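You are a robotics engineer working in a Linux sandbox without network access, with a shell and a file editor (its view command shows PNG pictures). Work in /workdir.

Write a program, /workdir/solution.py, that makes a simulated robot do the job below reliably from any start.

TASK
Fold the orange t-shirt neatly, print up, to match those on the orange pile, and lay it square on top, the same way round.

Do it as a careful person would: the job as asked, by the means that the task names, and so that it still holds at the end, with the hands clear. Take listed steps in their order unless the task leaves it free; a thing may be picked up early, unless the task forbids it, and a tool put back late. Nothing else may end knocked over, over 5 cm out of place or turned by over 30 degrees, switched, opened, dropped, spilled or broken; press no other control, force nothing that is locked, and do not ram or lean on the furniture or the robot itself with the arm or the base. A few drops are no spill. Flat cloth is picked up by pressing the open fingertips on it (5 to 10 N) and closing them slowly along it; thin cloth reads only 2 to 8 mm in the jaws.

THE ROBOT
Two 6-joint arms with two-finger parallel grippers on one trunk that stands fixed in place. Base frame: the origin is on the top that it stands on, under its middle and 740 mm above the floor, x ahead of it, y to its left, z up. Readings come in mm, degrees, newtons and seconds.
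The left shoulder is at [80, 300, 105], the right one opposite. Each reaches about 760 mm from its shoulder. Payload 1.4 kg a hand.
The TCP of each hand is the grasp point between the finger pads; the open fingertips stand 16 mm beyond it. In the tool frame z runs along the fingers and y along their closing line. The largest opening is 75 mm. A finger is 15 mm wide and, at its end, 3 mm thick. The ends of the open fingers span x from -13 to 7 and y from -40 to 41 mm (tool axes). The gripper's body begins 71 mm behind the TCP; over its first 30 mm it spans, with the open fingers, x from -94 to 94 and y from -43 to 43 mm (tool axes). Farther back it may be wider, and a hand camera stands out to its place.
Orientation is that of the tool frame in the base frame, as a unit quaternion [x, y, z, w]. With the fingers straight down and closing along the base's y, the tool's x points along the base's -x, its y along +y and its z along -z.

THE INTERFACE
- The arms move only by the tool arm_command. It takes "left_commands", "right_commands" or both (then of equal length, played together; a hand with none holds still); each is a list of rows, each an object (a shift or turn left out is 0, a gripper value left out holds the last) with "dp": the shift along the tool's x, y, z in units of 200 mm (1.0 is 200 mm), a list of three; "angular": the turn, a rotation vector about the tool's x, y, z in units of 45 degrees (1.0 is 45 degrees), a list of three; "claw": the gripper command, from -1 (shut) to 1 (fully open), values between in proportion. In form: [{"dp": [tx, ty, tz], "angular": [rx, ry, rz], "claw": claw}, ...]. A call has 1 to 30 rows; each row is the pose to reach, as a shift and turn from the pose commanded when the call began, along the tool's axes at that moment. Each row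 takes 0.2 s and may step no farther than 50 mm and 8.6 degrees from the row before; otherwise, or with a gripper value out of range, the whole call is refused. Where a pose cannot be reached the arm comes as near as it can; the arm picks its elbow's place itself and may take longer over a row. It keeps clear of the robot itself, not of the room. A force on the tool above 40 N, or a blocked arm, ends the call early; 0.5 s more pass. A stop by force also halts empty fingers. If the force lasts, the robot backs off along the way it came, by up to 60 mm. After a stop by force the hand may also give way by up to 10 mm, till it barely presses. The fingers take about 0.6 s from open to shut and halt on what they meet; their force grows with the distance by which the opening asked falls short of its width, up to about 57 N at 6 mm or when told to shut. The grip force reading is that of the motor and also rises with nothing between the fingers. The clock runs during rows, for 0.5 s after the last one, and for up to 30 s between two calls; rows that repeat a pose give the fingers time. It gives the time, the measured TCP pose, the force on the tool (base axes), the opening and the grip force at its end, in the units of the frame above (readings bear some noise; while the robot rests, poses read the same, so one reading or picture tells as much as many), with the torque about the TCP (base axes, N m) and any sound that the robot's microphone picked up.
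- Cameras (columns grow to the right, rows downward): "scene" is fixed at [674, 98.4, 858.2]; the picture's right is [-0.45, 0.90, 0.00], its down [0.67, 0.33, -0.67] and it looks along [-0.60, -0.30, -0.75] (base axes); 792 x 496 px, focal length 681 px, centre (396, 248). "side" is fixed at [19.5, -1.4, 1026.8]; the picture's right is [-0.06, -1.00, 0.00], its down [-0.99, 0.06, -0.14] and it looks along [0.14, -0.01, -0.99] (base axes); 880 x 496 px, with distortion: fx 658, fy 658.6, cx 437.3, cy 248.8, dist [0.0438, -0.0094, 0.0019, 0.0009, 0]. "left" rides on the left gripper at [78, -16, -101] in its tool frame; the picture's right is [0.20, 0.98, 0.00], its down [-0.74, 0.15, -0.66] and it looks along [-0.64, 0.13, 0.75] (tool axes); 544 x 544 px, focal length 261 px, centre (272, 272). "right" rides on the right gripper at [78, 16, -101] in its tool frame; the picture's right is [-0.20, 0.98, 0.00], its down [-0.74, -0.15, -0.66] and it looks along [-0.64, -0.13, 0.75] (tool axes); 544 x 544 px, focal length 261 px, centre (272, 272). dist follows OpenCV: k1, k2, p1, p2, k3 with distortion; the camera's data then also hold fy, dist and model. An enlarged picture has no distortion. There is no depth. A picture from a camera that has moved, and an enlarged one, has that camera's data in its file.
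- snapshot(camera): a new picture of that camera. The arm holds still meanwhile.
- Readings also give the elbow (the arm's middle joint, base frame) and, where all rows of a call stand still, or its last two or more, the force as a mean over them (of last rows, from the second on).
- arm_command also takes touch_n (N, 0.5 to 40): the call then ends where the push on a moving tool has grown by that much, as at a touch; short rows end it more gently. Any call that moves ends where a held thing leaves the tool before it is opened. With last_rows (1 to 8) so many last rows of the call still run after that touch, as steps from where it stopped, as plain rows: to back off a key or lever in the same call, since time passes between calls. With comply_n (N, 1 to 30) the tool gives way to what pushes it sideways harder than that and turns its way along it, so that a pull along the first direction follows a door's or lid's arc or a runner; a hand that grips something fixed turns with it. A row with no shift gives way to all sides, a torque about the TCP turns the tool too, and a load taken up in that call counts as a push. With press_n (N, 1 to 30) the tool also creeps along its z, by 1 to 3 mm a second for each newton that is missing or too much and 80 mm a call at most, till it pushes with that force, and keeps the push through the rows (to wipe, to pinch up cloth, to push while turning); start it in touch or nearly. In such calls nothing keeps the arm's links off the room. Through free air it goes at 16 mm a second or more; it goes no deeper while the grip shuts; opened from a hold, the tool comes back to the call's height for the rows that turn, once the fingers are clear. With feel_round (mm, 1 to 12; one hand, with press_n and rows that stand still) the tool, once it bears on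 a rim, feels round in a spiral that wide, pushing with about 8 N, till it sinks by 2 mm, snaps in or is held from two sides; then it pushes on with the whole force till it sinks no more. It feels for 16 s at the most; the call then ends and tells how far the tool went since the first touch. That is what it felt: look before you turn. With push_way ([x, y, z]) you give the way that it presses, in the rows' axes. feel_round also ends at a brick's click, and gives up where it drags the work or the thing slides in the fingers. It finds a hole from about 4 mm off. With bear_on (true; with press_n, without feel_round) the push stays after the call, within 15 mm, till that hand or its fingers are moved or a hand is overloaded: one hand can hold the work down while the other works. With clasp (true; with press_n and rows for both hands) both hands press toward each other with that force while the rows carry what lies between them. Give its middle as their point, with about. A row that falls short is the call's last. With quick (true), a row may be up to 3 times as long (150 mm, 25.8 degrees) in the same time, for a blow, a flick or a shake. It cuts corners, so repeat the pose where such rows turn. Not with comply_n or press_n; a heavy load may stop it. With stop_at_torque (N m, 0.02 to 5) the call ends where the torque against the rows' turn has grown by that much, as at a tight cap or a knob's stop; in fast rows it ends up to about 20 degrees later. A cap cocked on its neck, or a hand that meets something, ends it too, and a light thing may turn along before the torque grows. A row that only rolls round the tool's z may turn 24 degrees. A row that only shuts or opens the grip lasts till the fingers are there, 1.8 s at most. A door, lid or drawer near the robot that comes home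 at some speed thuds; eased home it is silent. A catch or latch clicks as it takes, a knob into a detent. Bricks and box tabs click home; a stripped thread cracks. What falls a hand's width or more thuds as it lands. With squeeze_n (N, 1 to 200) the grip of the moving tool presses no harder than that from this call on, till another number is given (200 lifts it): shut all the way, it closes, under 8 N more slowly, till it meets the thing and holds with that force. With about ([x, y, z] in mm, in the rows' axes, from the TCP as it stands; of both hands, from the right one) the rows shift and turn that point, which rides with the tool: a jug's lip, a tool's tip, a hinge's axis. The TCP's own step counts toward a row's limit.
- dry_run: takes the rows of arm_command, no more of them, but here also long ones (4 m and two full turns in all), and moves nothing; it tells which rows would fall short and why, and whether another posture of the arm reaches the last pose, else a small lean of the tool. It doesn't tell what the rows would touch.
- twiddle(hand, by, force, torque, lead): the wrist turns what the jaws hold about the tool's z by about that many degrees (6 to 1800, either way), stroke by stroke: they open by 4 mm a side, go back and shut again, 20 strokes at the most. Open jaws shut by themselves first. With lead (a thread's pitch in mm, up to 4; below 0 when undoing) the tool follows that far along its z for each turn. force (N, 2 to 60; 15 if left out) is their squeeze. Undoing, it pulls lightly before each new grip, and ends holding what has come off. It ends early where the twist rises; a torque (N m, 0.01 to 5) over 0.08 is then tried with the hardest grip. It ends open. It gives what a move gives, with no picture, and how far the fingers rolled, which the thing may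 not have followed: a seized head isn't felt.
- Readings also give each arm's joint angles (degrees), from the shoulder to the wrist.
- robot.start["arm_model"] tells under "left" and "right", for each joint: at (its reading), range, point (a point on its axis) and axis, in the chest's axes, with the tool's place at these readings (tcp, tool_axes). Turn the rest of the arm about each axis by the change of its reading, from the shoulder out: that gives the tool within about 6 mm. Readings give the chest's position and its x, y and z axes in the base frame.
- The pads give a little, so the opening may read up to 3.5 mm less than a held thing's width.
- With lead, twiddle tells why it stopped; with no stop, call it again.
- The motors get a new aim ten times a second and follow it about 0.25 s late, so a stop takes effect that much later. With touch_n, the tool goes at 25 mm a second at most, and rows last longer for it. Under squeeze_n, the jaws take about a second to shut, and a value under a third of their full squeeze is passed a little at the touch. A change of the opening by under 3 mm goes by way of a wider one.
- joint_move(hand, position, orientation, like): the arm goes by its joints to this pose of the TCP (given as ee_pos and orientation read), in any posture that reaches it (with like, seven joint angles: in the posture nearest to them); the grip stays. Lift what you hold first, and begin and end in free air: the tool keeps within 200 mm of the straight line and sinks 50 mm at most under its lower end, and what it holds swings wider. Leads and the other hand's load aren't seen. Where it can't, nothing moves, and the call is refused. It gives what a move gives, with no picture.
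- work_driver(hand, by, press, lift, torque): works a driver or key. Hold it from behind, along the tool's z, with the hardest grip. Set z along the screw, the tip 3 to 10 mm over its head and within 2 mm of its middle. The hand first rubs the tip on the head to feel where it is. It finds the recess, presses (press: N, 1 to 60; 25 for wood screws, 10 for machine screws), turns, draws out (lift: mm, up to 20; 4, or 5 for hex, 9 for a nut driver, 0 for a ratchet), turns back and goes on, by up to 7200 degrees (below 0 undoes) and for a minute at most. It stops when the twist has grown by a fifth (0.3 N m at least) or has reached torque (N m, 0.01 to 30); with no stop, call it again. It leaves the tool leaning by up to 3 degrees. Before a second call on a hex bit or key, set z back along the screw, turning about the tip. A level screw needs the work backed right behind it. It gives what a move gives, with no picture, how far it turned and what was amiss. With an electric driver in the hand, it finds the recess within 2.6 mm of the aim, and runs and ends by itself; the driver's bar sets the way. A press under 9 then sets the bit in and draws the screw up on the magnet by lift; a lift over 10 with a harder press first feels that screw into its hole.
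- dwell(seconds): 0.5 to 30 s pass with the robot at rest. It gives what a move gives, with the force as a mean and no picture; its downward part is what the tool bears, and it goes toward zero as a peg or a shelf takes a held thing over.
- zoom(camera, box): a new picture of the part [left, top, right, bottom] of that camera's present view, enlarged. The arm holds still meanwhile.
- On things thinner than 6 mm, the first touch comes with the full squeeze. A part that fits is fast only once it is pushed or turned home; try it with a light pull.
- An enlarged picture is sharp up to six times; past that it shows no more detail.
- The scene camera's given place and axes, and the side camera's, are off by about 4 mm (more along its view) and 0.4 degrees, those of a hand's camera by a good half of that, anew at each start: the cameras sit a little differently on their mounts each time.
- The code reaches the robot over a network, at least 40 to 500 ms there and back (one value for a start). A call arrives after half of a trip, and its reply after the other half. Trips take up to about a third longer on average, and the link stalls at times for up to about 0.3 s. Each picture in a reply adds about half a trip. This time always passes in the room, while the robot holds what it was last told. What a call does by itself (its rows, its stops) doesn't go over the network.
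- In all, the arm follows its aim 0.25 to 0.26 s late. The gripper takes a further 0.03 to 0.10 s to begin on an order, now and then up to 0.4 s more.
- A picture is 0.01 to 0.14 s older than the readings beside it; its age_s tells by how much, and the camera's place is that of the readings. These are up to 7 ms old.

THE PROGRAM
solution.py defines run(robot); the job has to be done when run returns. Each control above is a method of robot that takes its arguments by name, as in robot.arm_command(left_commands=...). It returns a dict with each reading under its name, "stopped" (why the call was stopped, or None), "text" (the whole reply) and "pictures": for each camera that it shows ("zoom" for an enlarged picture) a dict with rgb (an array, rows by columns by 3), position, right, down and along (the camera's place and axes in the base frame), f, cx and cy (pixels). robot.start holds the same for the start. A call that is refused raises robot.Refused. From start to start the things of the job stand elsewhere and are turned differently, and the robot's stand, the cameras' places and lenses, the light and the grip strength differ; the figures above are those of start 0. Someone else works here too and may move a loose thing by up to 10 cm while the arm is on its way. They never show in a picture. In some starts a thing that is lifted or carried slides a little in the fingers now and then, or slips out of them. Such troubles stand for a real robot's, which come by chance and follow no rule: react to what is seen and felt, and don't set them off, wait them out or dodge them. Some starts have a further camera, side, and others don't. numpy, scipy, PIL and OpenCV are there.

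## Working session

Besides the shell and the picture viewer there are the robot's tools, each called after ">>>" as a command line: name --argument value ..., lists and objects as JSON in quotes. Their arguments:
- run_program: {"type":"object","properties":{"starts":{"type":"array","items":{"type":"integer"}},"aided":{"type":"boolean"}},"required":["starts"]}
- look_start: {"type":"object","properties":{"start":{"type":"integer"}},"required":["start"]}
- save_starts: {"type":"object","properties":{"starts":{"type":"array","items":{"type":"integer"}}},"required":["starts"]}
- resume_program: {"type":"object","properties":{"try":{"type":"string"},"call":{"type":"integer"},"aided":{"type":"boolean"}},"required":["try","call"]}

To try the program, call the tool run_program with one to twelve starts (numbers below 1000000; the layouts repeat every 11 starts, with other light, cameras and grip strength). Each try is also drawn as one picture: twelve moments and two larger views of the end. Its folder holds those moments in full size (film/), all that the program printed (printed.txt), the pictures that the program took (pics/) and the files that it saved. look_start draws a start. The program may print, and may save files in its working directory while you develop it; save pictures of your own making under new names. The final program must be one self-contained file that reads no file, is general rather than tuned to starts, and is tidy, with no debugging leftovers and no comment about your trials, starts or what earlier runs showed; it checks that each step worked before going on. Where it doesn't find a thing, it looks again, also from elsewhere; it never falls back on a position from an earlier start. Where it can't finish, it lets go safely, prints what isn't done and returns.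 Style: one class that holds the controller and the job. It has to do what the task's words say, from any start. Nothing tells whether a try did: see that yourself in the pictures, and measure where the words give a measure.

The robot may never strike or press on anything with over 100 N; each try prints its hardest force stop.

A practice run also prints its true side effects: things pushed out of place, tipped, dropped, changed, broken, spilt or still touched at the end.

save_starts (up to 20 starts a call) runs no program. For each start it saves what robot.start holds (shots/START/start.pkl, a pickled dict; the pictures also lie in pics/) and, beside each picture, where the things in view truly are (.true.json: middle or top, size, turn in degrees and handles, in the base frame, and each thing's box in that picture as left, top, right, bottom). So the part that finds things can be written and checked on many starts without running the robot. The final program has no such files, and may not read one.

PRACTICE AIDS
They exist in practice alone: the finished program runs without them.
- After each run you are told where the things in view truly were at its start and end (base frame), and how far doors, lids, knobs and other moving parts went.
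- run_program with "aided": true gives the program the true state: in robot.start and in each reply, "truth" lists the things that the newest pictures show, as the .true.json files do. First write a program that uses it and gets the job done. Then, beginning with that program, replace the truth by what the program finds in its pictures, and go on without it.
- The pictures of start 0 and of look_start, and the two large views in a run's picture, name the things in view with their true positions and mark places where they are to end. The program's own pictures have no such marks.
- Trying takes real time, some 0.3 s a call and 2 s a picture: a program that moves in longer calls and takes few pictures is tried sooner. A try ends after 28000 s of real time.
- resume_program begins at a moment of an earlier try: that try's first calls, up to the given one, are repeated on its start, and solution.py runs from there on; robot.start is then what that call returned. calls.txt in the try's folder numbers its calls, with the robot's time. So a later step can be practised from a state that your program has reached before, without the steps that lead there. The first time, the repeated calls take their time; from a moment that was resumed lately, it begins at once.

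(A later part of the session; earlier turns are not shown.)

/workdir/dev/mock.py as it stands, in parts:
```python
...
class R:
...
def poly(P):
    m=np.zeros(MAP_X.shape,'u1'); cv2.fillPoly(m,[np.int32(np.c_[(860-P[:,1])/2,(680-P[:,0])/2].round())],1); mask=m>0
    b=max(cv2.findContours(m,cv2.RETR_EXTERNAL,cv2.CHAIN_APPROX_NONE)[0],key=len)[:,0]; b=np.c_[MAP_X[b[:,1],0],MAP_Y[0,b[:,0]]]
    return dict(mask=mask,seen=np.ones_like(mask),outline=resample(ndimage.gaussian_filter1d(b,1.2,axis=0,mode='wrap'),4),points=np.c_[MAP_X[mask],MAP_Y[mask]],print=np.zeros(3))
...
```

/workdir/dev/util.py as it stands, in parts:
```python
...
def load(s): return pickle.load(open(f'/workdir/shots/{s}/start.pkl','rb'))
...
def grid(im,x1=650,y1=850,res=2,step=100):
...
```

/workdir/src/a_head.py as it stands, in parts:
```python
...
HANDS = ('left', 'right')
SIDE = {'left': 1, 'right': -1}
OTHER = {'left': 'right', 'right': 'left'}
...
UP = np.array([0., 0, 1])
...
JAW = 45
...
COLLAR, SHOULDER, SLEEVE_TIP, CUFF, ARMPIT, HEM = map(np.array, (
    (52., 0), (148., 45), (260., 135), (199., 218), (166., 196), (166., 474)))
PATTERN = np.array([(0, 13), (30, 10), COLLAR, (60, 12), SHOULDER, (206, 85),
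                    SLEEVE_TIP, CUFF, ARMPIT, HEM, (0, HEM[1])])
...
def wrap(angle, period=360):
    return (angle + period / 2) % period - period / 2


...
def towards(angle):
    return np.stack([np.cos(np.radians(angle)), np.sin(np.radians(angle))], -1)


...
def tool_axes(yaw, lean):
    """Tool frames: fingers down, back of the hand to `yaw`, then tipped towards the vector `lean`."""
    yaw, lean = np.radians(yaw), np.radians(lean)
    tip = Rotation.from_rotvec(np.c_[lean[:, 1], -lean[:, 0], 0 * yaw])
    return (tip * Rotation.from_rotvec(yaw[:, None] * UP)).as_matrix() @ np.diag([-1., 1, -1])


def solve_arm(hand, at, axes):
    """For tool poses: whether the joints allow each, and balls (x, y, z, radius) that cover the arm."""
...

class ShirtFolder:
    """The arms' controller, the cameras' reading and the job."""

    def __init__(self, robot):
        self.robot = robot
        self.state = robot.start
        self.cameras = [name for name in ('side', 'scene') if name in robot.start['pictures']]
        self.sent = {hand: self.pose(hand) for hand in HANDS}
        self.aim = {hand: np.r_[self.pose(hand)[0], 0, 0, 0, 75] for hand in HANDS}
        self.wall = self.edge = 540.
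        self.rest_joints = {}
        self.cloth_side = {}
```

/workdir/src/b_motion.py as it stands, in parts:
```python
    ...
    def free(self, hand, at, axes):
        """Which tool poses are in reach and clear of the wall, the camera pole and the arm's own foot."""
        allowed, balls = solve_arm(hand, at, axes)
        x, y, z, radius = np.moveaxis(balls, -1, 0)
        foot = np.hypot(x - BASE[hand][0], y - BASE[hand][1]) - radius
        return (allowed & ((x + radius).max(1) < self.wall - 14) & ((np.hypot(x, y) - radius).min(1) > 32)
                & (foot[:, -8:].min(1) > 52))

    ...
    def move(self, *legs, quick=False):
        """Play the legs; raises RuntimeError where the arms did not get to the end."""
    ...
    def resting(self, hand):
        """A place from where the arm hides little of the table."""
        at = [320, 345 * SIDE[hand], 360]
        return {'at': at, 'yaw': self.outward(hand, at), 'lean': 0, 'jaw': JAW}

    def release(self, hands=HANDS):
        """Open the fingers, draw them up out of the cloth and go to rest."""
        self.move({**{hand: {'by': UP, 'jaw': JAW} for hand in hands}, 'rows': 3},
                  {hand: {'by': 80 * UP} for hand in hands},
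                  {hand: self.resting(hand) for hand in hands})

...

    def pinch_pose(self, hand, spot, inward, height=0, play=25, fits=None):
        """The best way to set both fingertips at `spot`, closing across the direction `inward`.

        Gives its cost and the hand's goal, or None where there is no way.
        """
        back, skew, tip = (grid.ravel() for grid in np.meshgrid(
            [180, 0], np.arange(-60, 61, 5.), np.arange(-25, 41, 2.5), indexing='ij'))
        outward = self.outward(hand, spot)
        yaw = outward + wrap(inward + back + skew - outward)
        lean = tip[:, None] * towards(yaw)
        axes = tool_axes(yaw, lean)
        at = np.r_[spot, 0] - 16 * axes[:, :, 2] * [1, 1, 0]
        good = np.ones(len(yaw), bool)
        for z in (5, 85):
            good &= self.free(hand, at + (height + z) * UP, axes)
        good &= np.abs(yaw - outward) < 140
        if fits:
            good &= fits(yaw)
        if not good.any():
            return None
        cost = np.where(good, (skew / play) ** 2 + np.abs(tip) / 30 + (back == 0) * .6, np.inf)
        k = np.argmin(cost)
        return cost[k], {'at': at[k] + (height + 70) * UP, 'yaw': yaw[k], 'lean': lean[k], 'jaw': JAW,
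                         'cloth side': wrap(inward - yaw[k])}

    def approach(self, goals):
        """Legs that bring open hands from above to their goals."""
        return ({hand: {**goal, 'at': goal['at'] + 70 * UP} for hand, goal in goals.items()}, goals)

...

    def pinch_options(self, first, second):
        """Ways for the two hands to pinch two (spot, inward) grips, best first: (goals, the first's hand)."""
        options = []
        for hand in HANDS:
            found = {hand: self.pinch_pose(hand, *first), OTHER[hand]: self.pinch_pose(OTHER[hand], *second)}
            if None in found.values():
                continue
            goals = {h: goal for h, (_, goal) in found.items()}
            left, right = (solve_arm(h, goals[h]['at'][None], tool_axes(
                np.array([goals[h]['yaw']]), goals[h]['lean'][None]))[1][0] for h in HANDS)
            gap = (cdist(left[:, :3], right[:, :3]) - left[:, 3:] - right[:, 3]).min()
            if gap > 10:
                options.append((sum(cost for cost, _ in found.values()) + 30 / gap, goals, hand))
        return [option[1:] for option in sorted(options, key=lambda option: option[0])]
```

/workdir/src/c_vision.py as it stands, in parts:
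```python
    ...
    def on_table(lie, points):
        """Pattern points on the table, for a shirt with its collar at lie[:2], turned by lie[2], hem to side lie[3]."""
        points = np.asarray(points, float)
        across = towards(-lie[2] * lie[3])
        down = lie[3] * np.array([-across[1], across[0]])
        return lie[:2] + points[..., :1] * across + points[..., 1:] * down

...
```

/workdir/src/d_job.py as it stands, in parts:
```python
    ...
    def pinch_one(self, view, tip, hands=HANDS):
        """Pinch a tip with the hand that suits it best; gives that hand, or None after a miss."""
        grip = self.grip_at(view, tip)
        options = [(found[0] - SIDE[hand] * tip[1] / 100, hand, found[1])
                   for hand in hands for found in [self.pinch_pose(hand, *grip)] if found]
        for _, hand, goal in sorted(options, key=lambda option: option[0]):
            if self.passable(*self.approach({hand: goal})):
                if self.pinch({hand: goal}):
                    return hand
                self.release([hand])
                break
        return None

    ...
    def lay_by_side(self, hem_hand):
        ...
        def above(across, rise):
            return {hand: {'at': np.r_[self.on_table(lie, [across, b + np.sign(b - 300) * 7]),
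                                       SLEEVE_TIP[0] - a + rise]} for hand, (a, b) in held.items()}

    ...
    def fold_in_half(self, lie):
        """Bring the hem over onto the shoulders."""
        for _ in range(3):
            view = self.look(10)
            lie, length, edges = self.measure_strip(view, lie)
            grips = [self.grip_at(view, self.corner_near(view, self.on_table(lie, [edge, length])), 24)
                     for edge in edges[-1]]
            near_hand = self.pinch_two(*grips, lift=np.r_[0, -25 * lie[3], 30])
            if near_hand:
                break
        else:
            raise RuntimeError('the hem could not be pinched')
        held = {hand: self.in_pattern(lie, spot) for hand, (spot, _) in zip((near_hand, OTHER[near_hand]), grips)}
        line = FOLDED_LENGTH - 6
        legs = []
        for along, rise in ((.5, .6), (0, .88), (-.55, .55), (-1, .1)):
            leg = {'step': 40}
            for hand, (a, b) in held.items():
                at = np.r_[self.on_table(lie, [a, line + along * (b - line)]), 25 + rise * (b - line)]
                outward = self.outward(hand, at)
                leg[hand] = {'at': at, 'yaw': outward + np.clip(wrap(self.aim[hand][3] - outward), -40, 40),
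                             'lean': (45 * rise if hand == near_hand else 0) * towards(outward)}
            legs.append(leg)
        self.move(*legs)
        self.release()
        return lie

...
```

```bash
cd /workdir; cat src/z_dev.py; cat dev/mock.py; cat dev/m.py; cat dev/util.py; ls runs | tail -40
```

```text
import os, pickle, time, traceback
class Spy:
    def __init__(s,robot): s.r=robot; s.start=robot.start; s.Refused=robot.Refused; s.n=0; s.f=open('log.txt','w'); s.t0=time.time(); s.truth=None; s.pile=None; s.clock=0; s.note(robot.start)
    def note(s,r):
        for t in r.get('truth') or []:
            if t['name']=='orange t-shirt': s.truth=t
            if t['name'].startswith('folded') and t['centre'][2]>22: s.pile=t
    def say(s,*a): print(*[np.round(x,1).tolist() if isinstance(x,(np.ndarray,float,np.floating)) else x for x in a],file=s.f,flush=True)
    def __getattr__(s,name):
        def call(**k):
            r=getattr(s.r,name)(**k); s.n+=1; s.note(r); s.clock=r.get('clock') or s.clock
            odd=[l[:260] for l in r['text'].split('\n') if not l.startswith(('left_','right_','chest','clock','truth'))]
            if name=='arm_command':
                import sys; fr=sys._getframe(); names=[]
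                while fr: names.append(fr.f_code.co_name); fr=fr.f_back
                hs=[h for h in HANDS if h+'_commands' in k]
                s.say('#%d'%s.n,'/'.join([n for n in names if n not in('call','move','wrapped')][:2][::-1]),len(k[hs[0]+'_commands']),'t=%.0f/%.0f'%(s.clock,time.time()-s.t0),*['%s%s F%s w%s'%(h[0],np.int_(r[h+'_ee_pos']).tolist(),np.int_(r[h+'_contact_force']).tolist(),r[h+'_grip_width']) for h in hs],odd or '')
            elif name not in('snapshot','zoom'): s.say('#%d'%s.n,name,odd)
            return r
        return call
class Dev(ShirtFolder):
    def px(s,p): return int((860-p[1])/2),int((680-p[0])/2)
    def flush(s):
        if getattr(s,'im',None) is not None: cv2.imwrite(s.imname,s.im[20:330,230:630])
    def look(s,*a):
        import sys; v=super().look(*a); r=s.robot; who=sys._getframe(1).f_code.co_name
        s.im=np.ascontiguousarray(v['rgb'][...,::-1]); s.imname='v%03d_%s.png'%(r.n,who)
        if r.truth:
            for p,t in zip(r.truth['own_corners']+[r.truth['neck']],'HHSSN'): cv2.putText(s.im,t,(s.px(p)[0]-3,s.px(p)[1]+3),0,0.3,(255,255,255),1)
            r.say('   T',np.int_(r.truth['own_corners']).tolist(),np.int_(r.truth['neck']).tolist(),r.truth['lies_open'],r.truth['top_z'])
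        r.say('   look',who,'area',v['mask'].sum()*4,'print',v['print'].sum())
        pickle.dump(dict(mask=np.packbits(v['mask']),seen=np.packbits(v['seen']),rgb=cv2.imencode('.jpg',v['rgb'],[1,97])[1],truth=r.truth,edge=s.edge,wall=s.wall),open(s.imname[:-3]+'pkl','wb'))
        s.flush(); return v
    def grip_at(s,*a):
        g=super().grip_at(*a); cv2.circle(s.im,s.px(g[0]),4,(255,255,0),1); s.flush(); return g
    def fit_pattern(s,v,guess):
        lie,b,sl=super().fit_pattern(v,guess); s.robot.say('   fit',np.array(guess),lie,b,sl)
        cv2.polylines(s.im,[np.array([s.px(p) for p in s.on_table(lie,np.vstack([PATTERN[::-1]*[-1,1],PATTERN]))])],False,(0,255,0),1); cv2.putText(s.im,'%.0f %.0f'%(b,sl),(540,40),0,.5,(0,255,255),1); s.flush()
        return lie,b,sl
    def pinch(s,goals,**k):
        ok=super().pinch(goals,**k); s.robot.say('   PINCH',ok,*[(h,np.int_(g['at'][:2]).tolist(),int(g['yaw']),np.int_(g['lean']).tolist(),int(g['cloth side'])) for h,g in goals.items()]); return ok
    def measure_strip(s,*a):
        o=super().measure_strip(*a); s.robot.say('   strip',o[0],o[1],np.int_(o[2][::4].T).tolist()); return o
    def measure_packet(s,*a):
        o=super().measure_packet(*a); s.robot.say('   packet',*o); return o
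    def closeup(s,name,c,half=200,z=10):
        for cam in s.cameras:
            p=s.robot.start['pictures'][cam]; P=np.array([[c[0]+i*half,c[1]+j*half,z] for i in(-1,1) for j in(-1,1)]); u,v,_=s.project(p,P); h,w=p['rgb'].shape[:2]
            box=[int(max(u.min(),0)),int(max(v.min(),0)),int(min(u.max(),w)),int(min(v.max(),h))]
            if box[2]-box[0]>40 and box[3]-box[1]>40:
                cv2.imwrite('z%03d_%s_%s.jpg'%(s.robot.n,name,cam),s.robot.zoom(camera=cam,box=box)['pictures']['zoom']['rgb'][...,::-1])
    def handview(s,name,hand,goal):
        s.move({hand:goal}); p=s.snapshot(hand); pickle.dump(dict(p=p,pile=s.robot.pile,truth=s.robot.truth,pose=s.pose(hand)),open('h_%s.pkl'%name,'wb')); cv2.imwrite('h_%s.jpg'%name,p['rgb'][...,::-1])
    def job(s):
        r=s.robot; r.say('edge',s.edge,s.wall)
        T=r.pile; c=np.array(T['centre'][:2]); hand='left' if c[1]>0 else 'right'
        vp=s.viewpoint(hand,c); r.say('vp',vp); s.handview('before',hand,vp); s.move({hand:s.resting(hand)})
        for k in range(3):
            try:
                lie=s.spread(); s.closeup('near',(330,0),270)
                lie=s.fold_far_side(lie); s.closeup('strip',(280,0),260)
                lie=s.fold_in_half(lie); s.closeup('packet',(280,-130*lie[3]))
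                s.carry(lie,c,T['yaw']+90,41.); s.handview('after',hand,vp); s.move({hand:s.resting(hand)}); s.closeup('pile',c,200,50)
                print('DONE',r.clock); return
            except RuntimeError as e:
                r.say('TROUBLE',str(e)); print('TROUBLE',r.n,e)
                if r.clock>230 or 'flat' in str(e): return
                s.recover()
def run(robot):
    try: Dev(Spy(robot)).run()
    except Exception: print(traceback.format_exc()[-900:])
"""kinematic stand-in: checks reach and arm-to-arm gaps of every planned move"""
import sys,pickle,numpy as np
exec(''.join(open('/workdir/src/'+f).read() for f in ('a_head.py','b_motion.py','c_vision.py','d_job.py')))
class R:
    def __init__(s,st): s.start=st; s.p={h:(np.array(st[h+'_ee_pos']),Rotation.from_quat(st[h+'_orientation']).as_matrix()) for h in HANDS}; s.t=0; s.verbose=True
    def dry_run(s,**k): return dict(text='ok')
    def arm_command(s,quick=False,**k):
        P={h:[s.p[h]] for h in HANDS}; n=len(next(iter(k.values())))
        for h in HANDS:
            p,A=s.p[h]
            for i in range(n):
                r=k[h+'_commands'][i] if h+'_commands' in k else dict(dp=[0,0,0],angular=[0,0,0])
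                q=(p+A@np.array(r['dp'])*200,A@Rotation.from_rotvec(np.radians(np.array(r['angular'])*45)).as_matrix())
                d=np.linalg.norm(q[0]-P[h][-1][0]); a=np.degrees(Rotation.from_matrix(q[1]@P[h][-1][1].T).magnitude())
                assert d<=50*(3 if quick else 1) and a<=8.6*(3 if quick else 1),(d,a)
                P[h].append(q)
            s.p[h]=P[h][-1]
        B={h:solve_arm(h,np.array([a for a,b in P[h]]),np.array([b for a,b in P[h]])) for h in HANDS}
        gap=[(cdist(l[:,:3],r[:,:3])-l[:,3:]-r[:,3]).min() for l,r in zip(B['left'][1],B['right'][1])]
        low=min((B[h][1][:,:-2,2]-B[h][1][:,:-2,3]).min() for h in HANDS)
        s.t+=n*.2+.8; fr=sys._getframe(2).f_code.co_name
        tilt={h:int(np.degrees(np.arccos(-s.p[h][1][2,2]))) for h in HANDS}
        if s.verbose or min(gap)<25 or low<5: print(' ',fr,n,'gap %.0f@%d low %.0f'%(min(gap),np.argmin(gap),low),'bad',[int((~B[h][0]).sum()) for h in HANDS],*[(np.int_(s.p[h][0]).tolist(),tilt[h]) for h in HANDS])
        out=dict(stopped=None,text='')
        for h in HANDS: out.update({h+'_ee_pos':s.p[h][0],h+'_orientation':Rotation.from_matrix(s.p[h][1]).as_quat(),h+'_grip_width':3.})
        return out
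def poly(P):
    m=np.zeros(MAP_X.shape,'u1'); cv2.fillPoly(m,[np.int32(np.c_[(860-P[:,1])/2,(680-P[:,0])/2].round())],1); mask=m>0
    b=max(cv2.findContours(m,cv2.RETR_EXTERNAL,cv2.CHAIN_APPROX_NONE)[0],key=len)[:,0]; b=np.c_[MAP_X[b[:,1],0],MAP_Y[0,b[:,0]]]
    return dict(mask=mask,seen=np.ones_like(mask),outline=resample(ndimage.gaussian_filter1d(b,1.2,axis=0,mode='wrap'),4),points=np.c_[MAP_X[mask],MAP_Y[mask]],print=np.zeros(3))
def trial(edge,wall,hem,centre,collar,verbose):
    r=R(pickle.load(open('/workdir/shots/0/start.pkl','rb'))); r.verbose=verbose; F=ShirtFolder(r); F.edge=edge; F.wall=wall
    F.move({h:F.resting(h) for h in HANDS}); F.cloth_side={h:180 for h in HANDS}
    full=np.vstack([PATTERN[::-1]*[-1,1],PATTERN]); clip=lambda lo,hi,b=999:np.c_[np.clip(full[:,0],lo,hi),np.minimum(full[:,1],b)]
    lie=F.lay_by_side(hem); print('lie',lie.round()); F.finish_flap(lie,F.side_grips(hem,-1))
    F.look=lambda *a:poly(F.on_table(lie,clip(-107,999))); v=F.look(); print(F.fit_pattern(v,lie+[10,-10,3,0]))
    h=F.pinch_two(*F.far_side(v,lie)); F.lay_by_side(h); F.finish_flap(lie,F.side_grips(hem,-1))
    F.fold_far_side(lie)
    F.look=lambda *a:poly(F.on_table(lie,clip(-105,105))); F.fold_in_half(lie)
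    F.look=lambda *a:poly(F.on_table(lie,clip(-105,105,240))); hand=F.carry(lie,np.array(centre,float),collar,41.)
    vp=F.viewpoint(hand,np.array(centre,float)); F.move({hand:vp}); F.move({hand:F.resting(hand)}); print(vp,r.t)
if __name__=='__main__':
  for i,a in enumerate([(600,600,'left',(192,-582),-13),(600,600,'right',(123,-561),3),(550,550,'left',(150,-500),25),(450,np.inf,'left',(205,520),180),(497,np.inf,'right',(270,510),180)]):
    print('==',a)
    try: trial(*a,i==0)
    except RuntimeError as e: print('ERR',e)
import sys,cv2,numpy as np,os
def mont(files,out,cols=3,w=600,gain=1.0):
    ims=[]
    for f in files:
        im=cv2.imread(f) if isinstance(f,str) else f
        im=cv2.resize(im,(w,int(im.shape[0]*w/im.shape[1])),interpolation=cv2.INTER_AREA if im.shape[1]>w else cv2.INTER_CUBIC)
        im=np.clip(im*gain,0,255).astype('u1')
        if isinstance(f,str): cv2.putText(im,os.path.basename(f)[:-4],(4,16),0,0.55,(0,255,0),2)
        ims.append(im)
    rows=[]
    for i in range(0,len(ims),cols):
        r=ims[i:i+cols]; h=max(a.shape[0] for a in r)
        row=np.zeros((h,w*cols,3),'u1')
        for j,a in enumerate(r): row[:a.shape[0],j*w:(j+1)*w]=a
        rows.append(row)
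    cv2.imwrite(out,np.vstack(rows),[cv2.IMWRITE_JPEG_QUALITY,90])
if __name__=='__main__':
    mont(sys.argv[3:],'/workdir/v/m.jpg',int(sys.argv[1]),int(sys.argv[2]),float(os.environ.get('G',1.2)))
import pickle,cv2,numpy as np,json
def load(s): return pickle.load(open(f'/workdir/shots/{s}/start.pkl','rb'))
def proj(p,P):
    d=np.asarray(P,float)-p['position']
    z=d@np.asarray(p['along']); x=d@np.asarray(p['right'])/z; y=d@np.asarray(p['down'])/z
    if p.get('dist') is not None:
        k1,k2,p1,p2,k3=p['dist']; r=x*x+y*y; g=1+k1*r+k2*r*r+k3*r**3
        x,y=x*g+2*p1*x*y+p2*(r+2*x*x), y*g+p1*(r+2*y*y)+2*p2*x*y
        z=np.where(r>2.5,-1,z)
    u=p['cx']+p['f']*x; v=p['cy']+p.get('fy',p['f'])*y
    return np.where(z>0,u,-1e4),np.where(z>0,v,-1e4)
def ortho(p,x0=-350,x1=650,y0=-850,y1=850,res=2,z=0):
    xs=np.arange(x1,x0,-res); ys=np.arange(y1,y0,-res)
    X,Y=np.meshgrid(xs,ys,indexing='ij')
    u,v=proj(p,np.stack([X,Y,0*X+z],-1))
    return cv2.remap(np.ascontiguousarray(p['rgb'][...,::-1]),u.astype('f4'),v.astype('f4'),cv2.INTER_LINEAR)
def grid(im,x1=650,y1=850,res=2,step=100):
    h,w=im.shape[:2]
    for x in range(-1000,1000,step):
        r=int((x1-x)/res)
        if 0<=r<h: im[r,::4]=(0,255,0) ; cv2.putText(im,str(x),(0,r),0,0.35,(0,255,255),1)
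    for y in range(-1000,1000,step):
        c=int((y1-y)/res)
        if 0<=c<w: im[::4,c]=(0,255,0); cv2.putText(im,str(y),(c,h-3),0,0.35,(0,255,255),1)
    return im
002_start9
004_start9
005_start3
005_start5
005_start6
005_start9
006_start0
006_start1
006_start10
006_start11
006_start2
006_start3
006_start4
006_start5
006_start6
006_start7
006_start8
006_start9
007_start0
007_start1
007_start10
007_start11
007_start2
007_start3
007_start4
007_start5
007_start6
007_start7
007_start8
007_start9
008_start3
009_start2
```

```bash
cd /workdir; ls runs/007_start3 | head -50; ls runs/007_start3/film; python3 dev/m.py 2 800 start0/pics/000_scene.png start0/pics/000_side.png shots/3/pics/000_scene.png shots/3/pics/000_side.png; python3 dev/mock.py 2>&1 | tail -80
```

```text
calls.txt
film
film.png
log.txt
pics
printed.txt
s011.pkl
s021.pkl
s031.pkl
solution.py
v009_tail.png
v019_r0.png
v029_r1.png
00_0s.png
01_3s.png
02_21s.png
03_22s.png
04_31s.png
05_36s.png
06_47s.png
07_56s.png
08_62s.png
09_67s.png
10_73s.png
11_78s.png
/workdir/dev/mock.py:22: RuntimeWarning: invalid value encountered in arccos
  tilt={h:int(np.degrees(np.arccos(-s.p[h][1][2,2]))) for h in HANDS}
== (600, 600, 'left', (192, -582), -13)
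  trial 7 gap 489@0 low 63 bad [0, 0] ([320, 345, 360], 43) ([320, -345, 359], 43)
  lay_by_side 14 gap 250@14 low 63 bad [0, 0] ([390, 211, 482], 69) ([390, -126, 570], 96)
  shake 4 gap 245@2 low 63 bad [0, 0] ([390, 211, 482], 69) ([390, -126, 570], 96)
  lay_by_side 21 gap 211@21 low 63 bad [0, 0] ([207, 211, 71], 0) ([202, -126, 155], 0)
lie [ 298. -255.    0.    1.]
  finish_flap 6 gap 205@6 low 63 bad [0, 0] ([248, 204, 39], 0) ([327, -119, 39], 0)
  release 13 gap 205@0 low 63 bad [0, 0] ([320, 345, 359], 43) ([320, -344, 359], 43)
(array([ 2.99199041e+02, -2.53614942e+02, -2.97048201e-02,  1.00000000e+00]), np.float32(3.6511955), np.float32(2.4640553))
  pinch 10 gap 190@10 low 63 bad [0, 0] ([449, 206, 70], 2) ([530, -117, 69], 30)
  pinch 16 gap 190@0 low 17 bad [0, 0] ([449, 206, 65], 2) ([530, -117, 64], 30)
  lay_by_side 13 gap 190@0 low 63 bad [0, 0] ([390, 212, 482], 69) ([389, -126, 570], 96)
  shake 4 gap 245@2 low 63 bad [0, 0] ([390, 212, 482], 69) ([389, -126, 570], 96)
  lay_by_side 21 gap 211@21 low 63 bad [0, 0] ([207, 212, 71], 0) ([202, -126, 155], 0)
  finish_flap 6 gap 205@6 low 63 bad [0, 0] ([248, 205, 40], 0) ([327, -119, 39], 0)
  release 13 gap 205@0 low 63 bad [0, 0] ([320, 345, 359], 43) ([319, -344, 359], 43)
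  pinch 10 gap 190@9 low 63 bad [0, 0] ([449, 206, 70], 2) ([530, -117, 69], 30)
  pinch 15 gap 190@0 low 17 bad [0, 0] ([431, 206, 45], 2) ([512, -117, 44], 30)
  fold_far_side 6 gap 186@2 low 63 bad [0, 0] ([399, 206, 70], 2) ([404, -118, 153], 30)
  finish_flap 6 gap 185@3 low 63 bad [0, 0] ([349, 206, 40], 30) ([270, -118, 39], 29)
  release 13 gap 187@0 low 63 bad [0, 0] ([320, 344, 359], 43) ([319, -344, 359], 43)
  pinch 16 gap 8@14 low 63 bad [0, 0] ([386, 202, 70], 0) ([212, 198, 69], 14)
  pinch 16 gap 20@6 low 23 bad [0, 0] ([386, 177, 50], 0) ([212, 173, 49], 14)
  fold_in_half 23 gap -15@11 low 63 bad [0, 0] ([386, -222, 46], 39) ([209, -221, 46], 4)
  release 18 gap 18@2 low 63 bad [0, 0] ([320, 345, 360], 43) ([319, -344, 359], 43)
  pinch 11 gap 271@9 low 63 bad [0, 0] ([320, 345, 360], 43) ([298, -29, 69], 0)
  pinch 15 gap 284@3 low 45 bad [0, 0] ([320, 345, 360], 43) ([298, -49, 54], 0)
  carry 27 gap 305@0 low 63 bad [0, 0] ([320, 345, 360], 43) ([308, -608, 294], 39)
  carry 13 gap 538@1 low 63 bad [0, 0] ([320, 345, 360], 43) ([86, -557, 74], 0)
  carry 5 gap 540@0 low 63 bad [0, 0] ([320, 345, 360], 43) ([86, -557, 155], 0)
  trial 11 gap 520@11 low 63 bad [0, 0] ([320, 345, 360], 43) ([116, -615, 299], 31)
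  trial 20 gap 462@10 low 63 bad [0, 0] ([320, 345, 360], 43) ([320, -345, 360], 43)
{'at': array([ 116.02714164, -615.05707324,  300.        ]), 'yaw': np.float64(-179.91640599380906), 'lean': array([ 19.37710448, -24.591949  ]), 'jaw': 75} 97.8
== (600, 600, 'right', (123, -561), 3)
lie [298. 255.   0.  -1.]
(array([ 2.99870894e+02,  2.53696142e+02, -1.34167445e-01, -1.00000000e+00]), np.float32(3.7631485), np.float32(2.579633))
  pinch 16 gap 8@13 low 63 bad [0, 0] ([212, -198, 70], 15) ([386, -202, 70], 0)
  pinch 16 gap 20@4 low 23 bad [0, 0] ([212, -173, 50], 15) ([386, -177, 50], 0)
  fold_in_half 23 gap -15@11 low 63 bad [0, 0] ([209, 221, 46], 4) ([386, 222, 46], 39)
  release 18 gap 17@2 low 63 bad [0, 0] ([319, 344, 360], 43) ([319, -345, 359], 43)
ERR the right hand cannot reach [295.  59.  69. 180.  13.   8.   0.]
== (550, 550, 'left', (150, -500), 25)
ERR the left hand cannot reach [516. 186. 482.  45.   0.   0.  45.]
== (450, inf, 'left', (205, 520), 180)
lie [ 191. -255.   10.    1.]
(array([ 192.04869131, -255.33760064,    9.90715539,    1.        ]), np.float32(2.450437), np.float32(2.742431))
Traceback (most recent call last):
  File "/workdir/dev/mock.py", line 45, in <module>
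    try: trial(*a,i==0)
         ~~~~~^^^^^^^^^
  File "/workdir/dev/mock.py", line 37, in trial
    h=F.pinch_two(*F.far_side(v,lie)); F.lay_by_side(h); F.finish_flap(lie,F.side_grips(hem,-1))
                                       ~~~~~~~~~~~~~^^^
  File "<string>", line 620, in lay_by_side
  File "<string>", line 188, in move
  File "/workdir/dev/mock.py", line 22, in arm_command
    tilt={h:int(np.degrees(np.arccos(-s.p[h][1][2,2]))) for h in HANDS}
            ~~~^^^^^^^^^^^^^^^^^^^^^^^^^^^^^^^^^^^^^^^^
ValueError: cannot convert float NaN to integer
```

View /workdir/v/m.jpg

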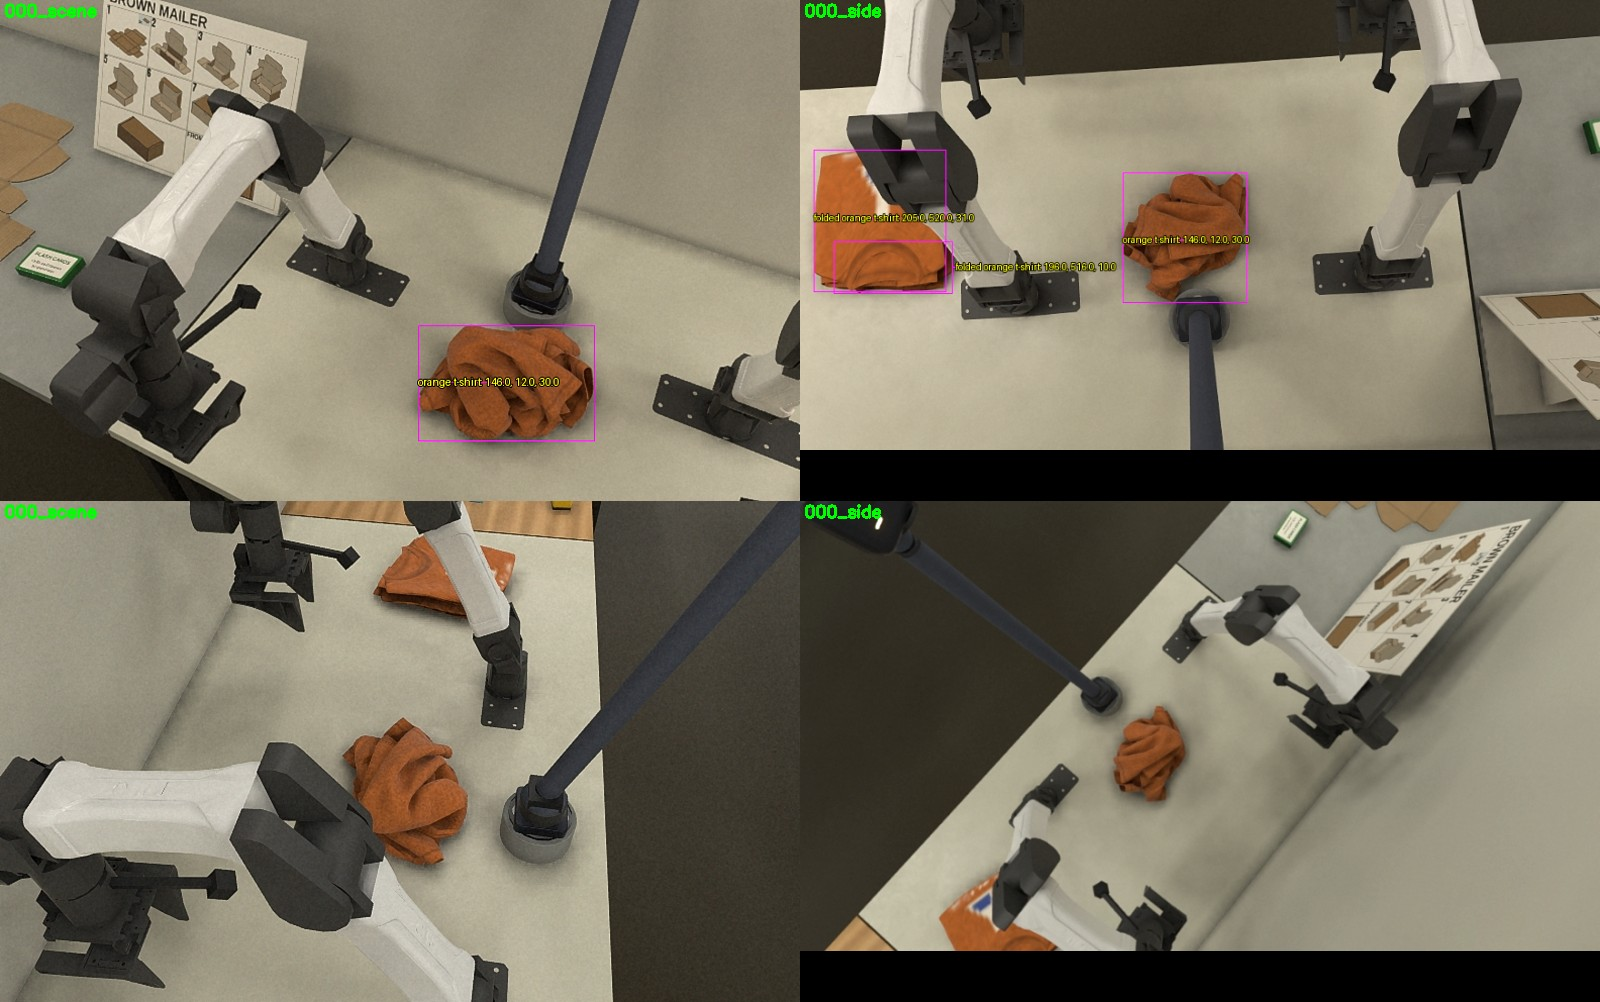

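```bash
cd /workdir; python3 - <<'E'
s=open('dev/mock.py').read()
s=s.replace("np.arccos(-s.p[h][1][2,2])","np.arccos(np.clip(-s.p[h][1][2,2],-1,1))")
s=s.replace("        low=min(","        kk=np.argmin(gap); l,r=B['left'][1][kk],B['right'][1][kk]; D=cdist(l[:,:3],r[:,:3])-l[:,3:]-r[:,3]; ij=np.unravel_index(D.argmin(),D.shape); NM=['up']*5+['fore']*6+['wr0','motor','wr','wr2']+['rail']*2+['body']*2+['cam0','cam']+['fin']*2\n        pair=(NM[ij[0]],np.int_(l[ij[0],:3]).tolist(),NM[ij[1]],np.int_(r[ij[1],:3]).tolist()) if min(gap)<25 else ''\n        low=min(")
s=s.replace("for h in HANDS])\n        out=","for h in HANDS],pair)\n        out=")
open('dev/mock.py','w').write(s)
E
python3 dev/mock.py 2>&1 | grep -v "gap [0-9][0-9][0-9]"
```

```text
== (600, 600, 'left', (192, -582), -13)
lie [ 298. -255.    0.    1.]
(array([ 2.99199041e+02, -2.53614942e+02, -2.97048201e-02,  1.00000000e+00]), np.float32(3.6511955), np.float32(2.4640553))
  pinch 16 gap 8@14 low 63 bad [0, 0] ([386, 202, 70], 0) ([212, 198, 69], 14) ('up', [148, 283, 290], 'cam', [186, 232, 262])
  pinch 16 gap 20@6 low 23 bad [0, 0] ([386, 177, 50], 0) ([212, 173, 49], 14) ('cam0', [368, 184, 114], 'motor', [302, 201, 145])
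  fold_in_half 23 gap -15@11 low 63 bad [0, 0] ([386, -222, 46], 39) ([209, -221, 46], 4) ('cam', [300, 74, 247], 'rail', [274, 69, 241])
  release 18 gap 18@2 low 63 bad [0, 0] ([320, 345, 360], 43) ([319, -344, 359], 43) ('cam', [277, -168, 93], 'rail', [283, -213, 132])
{'at': array([ 116.02714164, -615.05707324,  300.        ]), 'yaw': np.float64(-179.91640599380906), 'lean': array([ 19.37710448, -24.591949  ]), 'jaw': 75} 97.8
== (600, 600, 'right', (123, -561), 3)
lie [298. 255.   0.  -1.]
(array([ 2.99870894e+02,  2.53696142e+02, -1.34167445e-01, -1.00000000e+00]), np.float32(3.7631485), np.float32(2.579633))
  pinch 16 gap 8@13 low 63 bad [0, 0] ([212, -198, 70], 15) ([386, -202, 70], 0) ('motor', [308, -149, 315], 'cam', [330, -147, 257])
  pinch 16 gap 20@4 low 23 bad [0, 0] ([212, -173, 50], 15) ([386, -177, 50], 0) ('motor', [302, -201, 146], 'cam0', [368, -184, 115])
  fold_in_half 23 gap -15@11 low 63 bad [0, 0] ([209, 221, 46], 4) ([386, 222, 46], 39) ('rail', [274, -69, 240], 'cam', [300, -74, 247])
  release 18 gap 17@2 low 63 bad [0, 0] ([319, 344, 360], 43) ([319, -345, 359], 43) ('rail', [283, 212, 132], 'cam', [277, 168, 93])
ERR the right hand cannot reach [295.  59.  69. 180.  13.   8.   0.]
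== (550, 550, 'left', (150, -500), 25)
ERR the left hand cannot reach [516. 186. 482.  45.   0.   0.  45.]
== (450, inf, 'left', (205, 520), 180)
lie [ 191. -255.   10.    1.]
(array([ 192.04869131, -255.33760064,    9.90715539,    1.        ]), np.float32(2.450437), np.float32(2.742431))
ERR the hem could not be pinched
== (497, inf, 'right', (270, 510), 180)
lie [247. 255.   5.  -1.]
(array([247.92550614, 254.60697456,   4.74188493,  -1.        ]), np.float32(2.810282), np.float32(2.384269))
ERR the hem could not be pinched
```

```bash
cd /workdir; python3 - <<'E'
import re
def sub(f,a,b):
    s=open(f).read(); assert s.count(a)==1,(f,a,s.count(a)); open(f,'w').write(s.replace(a,b))
def between(f,a,b,new):
    s=open(f).read(); i=s.index(a); j=s.index(b,i) if b else len(s); open(f,'w').write(s[:i]+new+s[j:])
sub('src/a_head.py','''class ShirtFolder:''','''def arm_gaps(left, right):
    """The gap between the arms for each pairing of their postures, given as balls."""
    left, right = left[:, 2:], right[:, 2:]
    gaps = cdist(left[..., :3].reshape(-1, 3), right[..., :3].reshape(-1, 3))
    gaps -= left[..., 3].reshape(-1, 1)
    gaps -= right[..., 3].ravel()
    return gaps.reshape(left.shape[:2] + right.shape[:2]).min((1, 3))


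class ShirtFolder:''')
between('src/b_motion.py','    def pinch_pose(','    def approach(','''    def pinch_poses(self, hand, spot, inward, height=0, play=25):
        """Ways to set both fingertips at `spot`, closing across the direction `inward`: (cost, goal), best first."""
        back, skew, tip = (grid.ravel() for grid in np.meshgrid(
            [180, 0], play * np.arange(-2.4, 2.5, .4), np.arange(-25, 41, 5.), indexing='ij'))
        outward = self.outward(hand, spot)
        yaw = outward + wrap(inward + back + skew - outward)
        lean = tip[:, None] * towards(yaw)
        axes = tool_axes(yaw, lean)
        at = np.r_[spot, height] - 16 * axes[:, :, 2] * [1, 1, 0]
        good = self.free(hand, at + 5 * UP, axes) & self.free(hand, at + 85 * UP, axes) & (np.abs(yaw - outward) < 140)
        cost = (skew / play) ** 2 + np.abs(tip) / 30 + (back == 0) * .6
        return [(cost[k], {'at': at[k] + 70 * UP, 'yaw': yaw[k], 'lean': lean[k], 'jaw': JAW,
                           'cloth side': wrap(inward - yaw[k])}) for k in np.argsort(cost) if good[k]]

    @staticmethod
    def best_pair(ways, drops=(0,)):
        """From each hand's (cost, goal) list, the cheapest pair that keeps the arms apart: (cost, goals)."""
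        ways = {hand: sorted(ways[hand], key=lambda way: way[0])[:90] for hand in HANDS}
        if not all(ways.values()):
            return np.inf, None

        def balls(hand, drop):
            at, yaw, lean = (np.array([goal[key] for _, goal in ways[hand]]) for key in ('at', 'yaw', 'lean'))
            return solve_arm(hand, at - drop * UP, tool_axes(yaw, lean))[1]

        gaps = np.min([arm_gaps(balls('left', drop), balls('right', drop)) for drop in drops], 0)
        costs = np.add.outer(*([cost for cost, _ in ways[hand]] for hand in HANDS)) + np.exp((45 - gaps) / 15)
        best = np.unravel_index(np.argmin(costs), costs.shape)
        return costs[best], {hand: ways[hand][k][1] for hand, k in zip(HANDS, best)}

    def keep_apart(self, stops):
        """Legs through pairs of places, with the hands turned and tipped so that the arms stay apart."""
        change = np.array(list(product((-16, 0, 16), *[range(-24, 25, 8)] * 2)))
        last, legs = {hand: self.aim[hand][3:6] for hand in HANDS}, []
        for places in stops:
            ways = {}
            for hand, at in places.items():
                new = last[hand] + change
                good = self.free(hand, np.tile(at, (len(new), 1)), tool_axes(new[:, 0], new[:, 1:]))
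                cost = (change ** 2).sum(1) / 900 + (new[:, 1:] ** 2).sum(1) / 3600
                ways[hand] = [(cost[k], {'at': at, 'yaw': new[k, 0], 'lean': new[k, 1:]}) for k in np.flatnonzero(good)]
            goals = self.best_pair(ways)[1]
            if not goals:
                raise RuntimeError('the arms cannot pass each other')
            last = {hand: np.r_[goal['yaw'], goal['lean']] for hand, goal in goals.items()}
            legs.append(goals)
        return legs

''')
between('src/b_motion.py','    def pinch_options(',None,'''    def pinch_options(self, first, second, **options):
        """Ways for the two hands to pinch two (spot, inward) grips, best first: (goals, the first's hand)."""
        found = [(*self.best_pair({hand: self.pinch_poses(hand, *first, **options),
                                   OTHER[hand]: self.pinch_poses(OTHER[hand], *second, **options)}, (-15, 65)), hand)
                 for hand in HANDS]
        return [way[1:] for way in sorted(found, key=lambda way: way[0]) if way[0] < 16]

''')
sub('src/b_motion.py',"goal['at'] + 70 * UP} for hand, goal in goals.items()}, goals)","goal['at'] + 40 * UP} for hand, goal in goals.items()}, goals)")
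sub('src/d_job.py','''        options = [(found[0] - SIDE[hand] * tip[1] / 100, hand, found[1])
                   for hand in hands for found in [self.pinch_pose(hand, *grip)] if found]''','''        options = [(cost - SIDE[hand] * tip[1] / 100, hand, goal)
                   for hand in hands for cost, goal in self.pinch_poses(hand, *grip)[:1]]''')
between('src/d_job.py','''        legs = []
        for along, rise''','        return lie\n\n    # ------','''        swing = np.radians(np.linspace(20, 180, 9))
        stops = [{hand: np.r_[self.on_table(lie, [a, line + np.cos(turn) * (b - line)]),
                              45 + .78 * np.sin(turn) * (b - line)] for hand, (a, b) in held.items()} for turn in swing]
        self.move(*self.keep_apart(stops))
        self.release()
''')
sub('src/d_job.py','''            return {hand: {'at': np.r_[self.on_table(lie, [across, b + np.sign(b - 300) * 7]),
                                       SLEEVE_TIP[0] - a + rise]} for hand, (a, b) in held.items()}''','''            spots = {hand: self.on_table(lie, [across, b + np.sign(b - 300) * 7]) for hand, (_, b) in held.items()}
            return {hand: {'at': np.r_[min(x, self.wall - 48), y, SLEEVE_TIP[0] - held[hand][0] + rise]}
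                    for hand, (x, y) in spots.items()}''')
E
cat > /tmp/h1.py <<'E'
import sys; sys.path.insert(0,'/workdir/dev')
from mock import *
import time
full=np.vstack([PATTERN[::-1]*[-1,1],PATTERN]); clip=lambda lo,hi,b=999:np.c_[np.clip(full[:,0],lo,hi),np.minimum(full[:,1],b)]
for lie in ([300,-255,0,1],[330,-255,0,1],[300,-285,0,1],[270,-255,0,1],[250,-255,6,1],[260,-255,10,1],[330,-255,-8,1],[240,-255,0,1]):
    lie=np.array(lie,float); print('==',lie)
    r=R(pickle.load(open('/workdir/shots/0/start.pkl','rb'))); F=ShirtFolder(r); F.edge=F.wall=600; r.verbose=False
    F.move({h:F.resting(h) for h in HANDS}); r.verbose=True
    F.look=lambda *a:poly(F.on_table(lie,clip(-105,105)))
    t=time.time()
    try: F.fold_in_half(lie)
    except RuntimeError as e: print('ERR',e)
    print(time.time()-t)
E
python3 /tmp/h1.py
```

```text
== [ 300. -255.    0.    1.]
  pinch 16 gap 62@15 low 63 bad [0, 0] ([211, 207, 69], 24) ([380, 193, 69], 39) 
  pinch 17 gap 58@5 low -14 bad [0, 0] ([211, 182, 49], 24) ([380, 168, 49], 39) 
  fold_in_half 19 gap 47@19 low 53 bad [0, 0] ([213, -221, 44], 31) ([386, -222, 44], 36) 
  release 20 gap 47@0 low 53 bad [0, 0] ([319, 344, 360], 43) ([320, -345, 359], 43) 
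0.42911815643310547
== [ 330. -255.    0.    1.]
  pinch 18 gap 45@15 low 63 bad [0, 0] ([420, 208, 70], 24) ([246, 192, 69], 40) 
  pinch 16 gap 51@0 low -7 bad [0, 0] ([420, 183, 49], 24) ([246, 167, 49], 40) 
  fold_in_half 19 gap 63@0 low 56 bad [0, 0] ([418, -222, 45], 33) ([241, -221, 44], 18) 
  release 21 gap 42@8 low 58 bad [0, 0] ([319, 345, 360], 43) ([320, -345, 359], 43) 
0.41043615341186523
== [ 300. -285.    0.    1.]
  pinch 14 gap 79@14 low 63 bad [0, 0] ([205, 175, 69], 40) ([379, 163, 69], 35) 
  pinch 16 gap 73@4 low -0 bad [0, 0] ([205, 150, 49], 40) ([379, 138, 49], 35) 
  fold_in_half 18 gap 58@16 low 49 bad [0, 0] ([213, -249, 44], 49) ([386, -250, 44], 33) 
  release 20 gap 48@5 low 49 bad [0, 0] ([320, 345, 360], 43) ([320, -345, 360], 43) 
0.506112813949585
== [ 270. -255.    0.    1.]
  pinch 19 gap 37@18 low 63 bad [0, 0] ([361, 206, 69], 19) ([186, 192, 69], 39) 
  pinch 16 gap 50@0 low -5 bad [0, 0] ([361, 181, 49], 19) ([186, 167, 49], 39) 
  fold_in_half 18 gap 63@0 low 56 bad [0, 0] ([358, -222, 44], 24) ([181, -221, 45], 13) 
  release 21 gap 37@7 low 63 bad [0, 0] ([319, 344, 360], 43) ([320, -344, 360], 43) 
0.4330141544342041
== [ 250. -255.    6.    1.]
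  pinch 16 gap 63@15 low 63 bad [0, 0] ([210, 214, 69], 25) ([377, 182, 69], 40) 
  pinch 16 gap 59@4 low -13 bad [0, 0] ([210, 189, 49], 25) ([377, 157, 49], 40) 
  fold_in_half 20 gap 47@20 low 52 bad [0, 0] ([168, -212, 44], 40) ([340, -230, 44], 22) 
  release 20 gap 44@5 low 52 bad [0, 0] ([320, 345, 360], 43) ([320, -345, 360], 43) 
0.39508605003356934
== [ 260. -255.   10.    1.]
  pinch 16 gap 63@15 low 63 bad [0, 0] ([250, 215, 69], 24) ([418, 172, 69], 40) 
  pinch 17 gap 60@6 low -14 bad [0, 0] ([250, 190, 49], 24) ([418, 147, 49], 40) 
  fold_in_half 20 gap 53@20 low 47 bad [0, 0] ([179, -205, 44], 33) ([352, -236, 44], 30) 
  release 20 gap 53@0 low 47 bad [1, 0] ([320, 345, 360], 43) ([320, -345, 360], 43) 
0.3948967456817627
== [ 330. -255.   -8.    1.]
  pinch 20 gap 27@17 low 63 bad [0, 0] ([353, 213, 69], 14) ([187, 177, 69], 40) 
  pinch 16 gap 45@9 low -4 bad [0, 0] ([353, 188, 49], 14) ([187, 152, 49], 40) 
  fold_in_half 19 gap 51@0 low 56 bad [0, 0] ([411, -209, 44], 31) ([239, -233, 44], 18) 
  release 23 gap 60@7 low 59 bad [0, 0] ([320, 345, 360], 43) ([320, -344, 359], 43) 
0.40644288063049316
== [ 240. -255.    0.    1.]
  pinch 19 gap 40@18 low 63 bad [0, 0] ([329, 206, 69], 19) ([158, 192, 70], 39) 
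  pinch 16 gap 53@0 low -5 bad [0, 0] ([329, 181, 49], 19) ([158, 167, 50], 39) 
  fold_in_half 18 gap 62@2 low 56 bad [0, 0] ([326, -222, 44], 24) ([153, -221, 45], 13) 
  release 21 gap 43@7 low 63 bad [0, 0] ([319, 344, 360], 43) ([320, -344, 360], 43) 
0.4280893802642822
```

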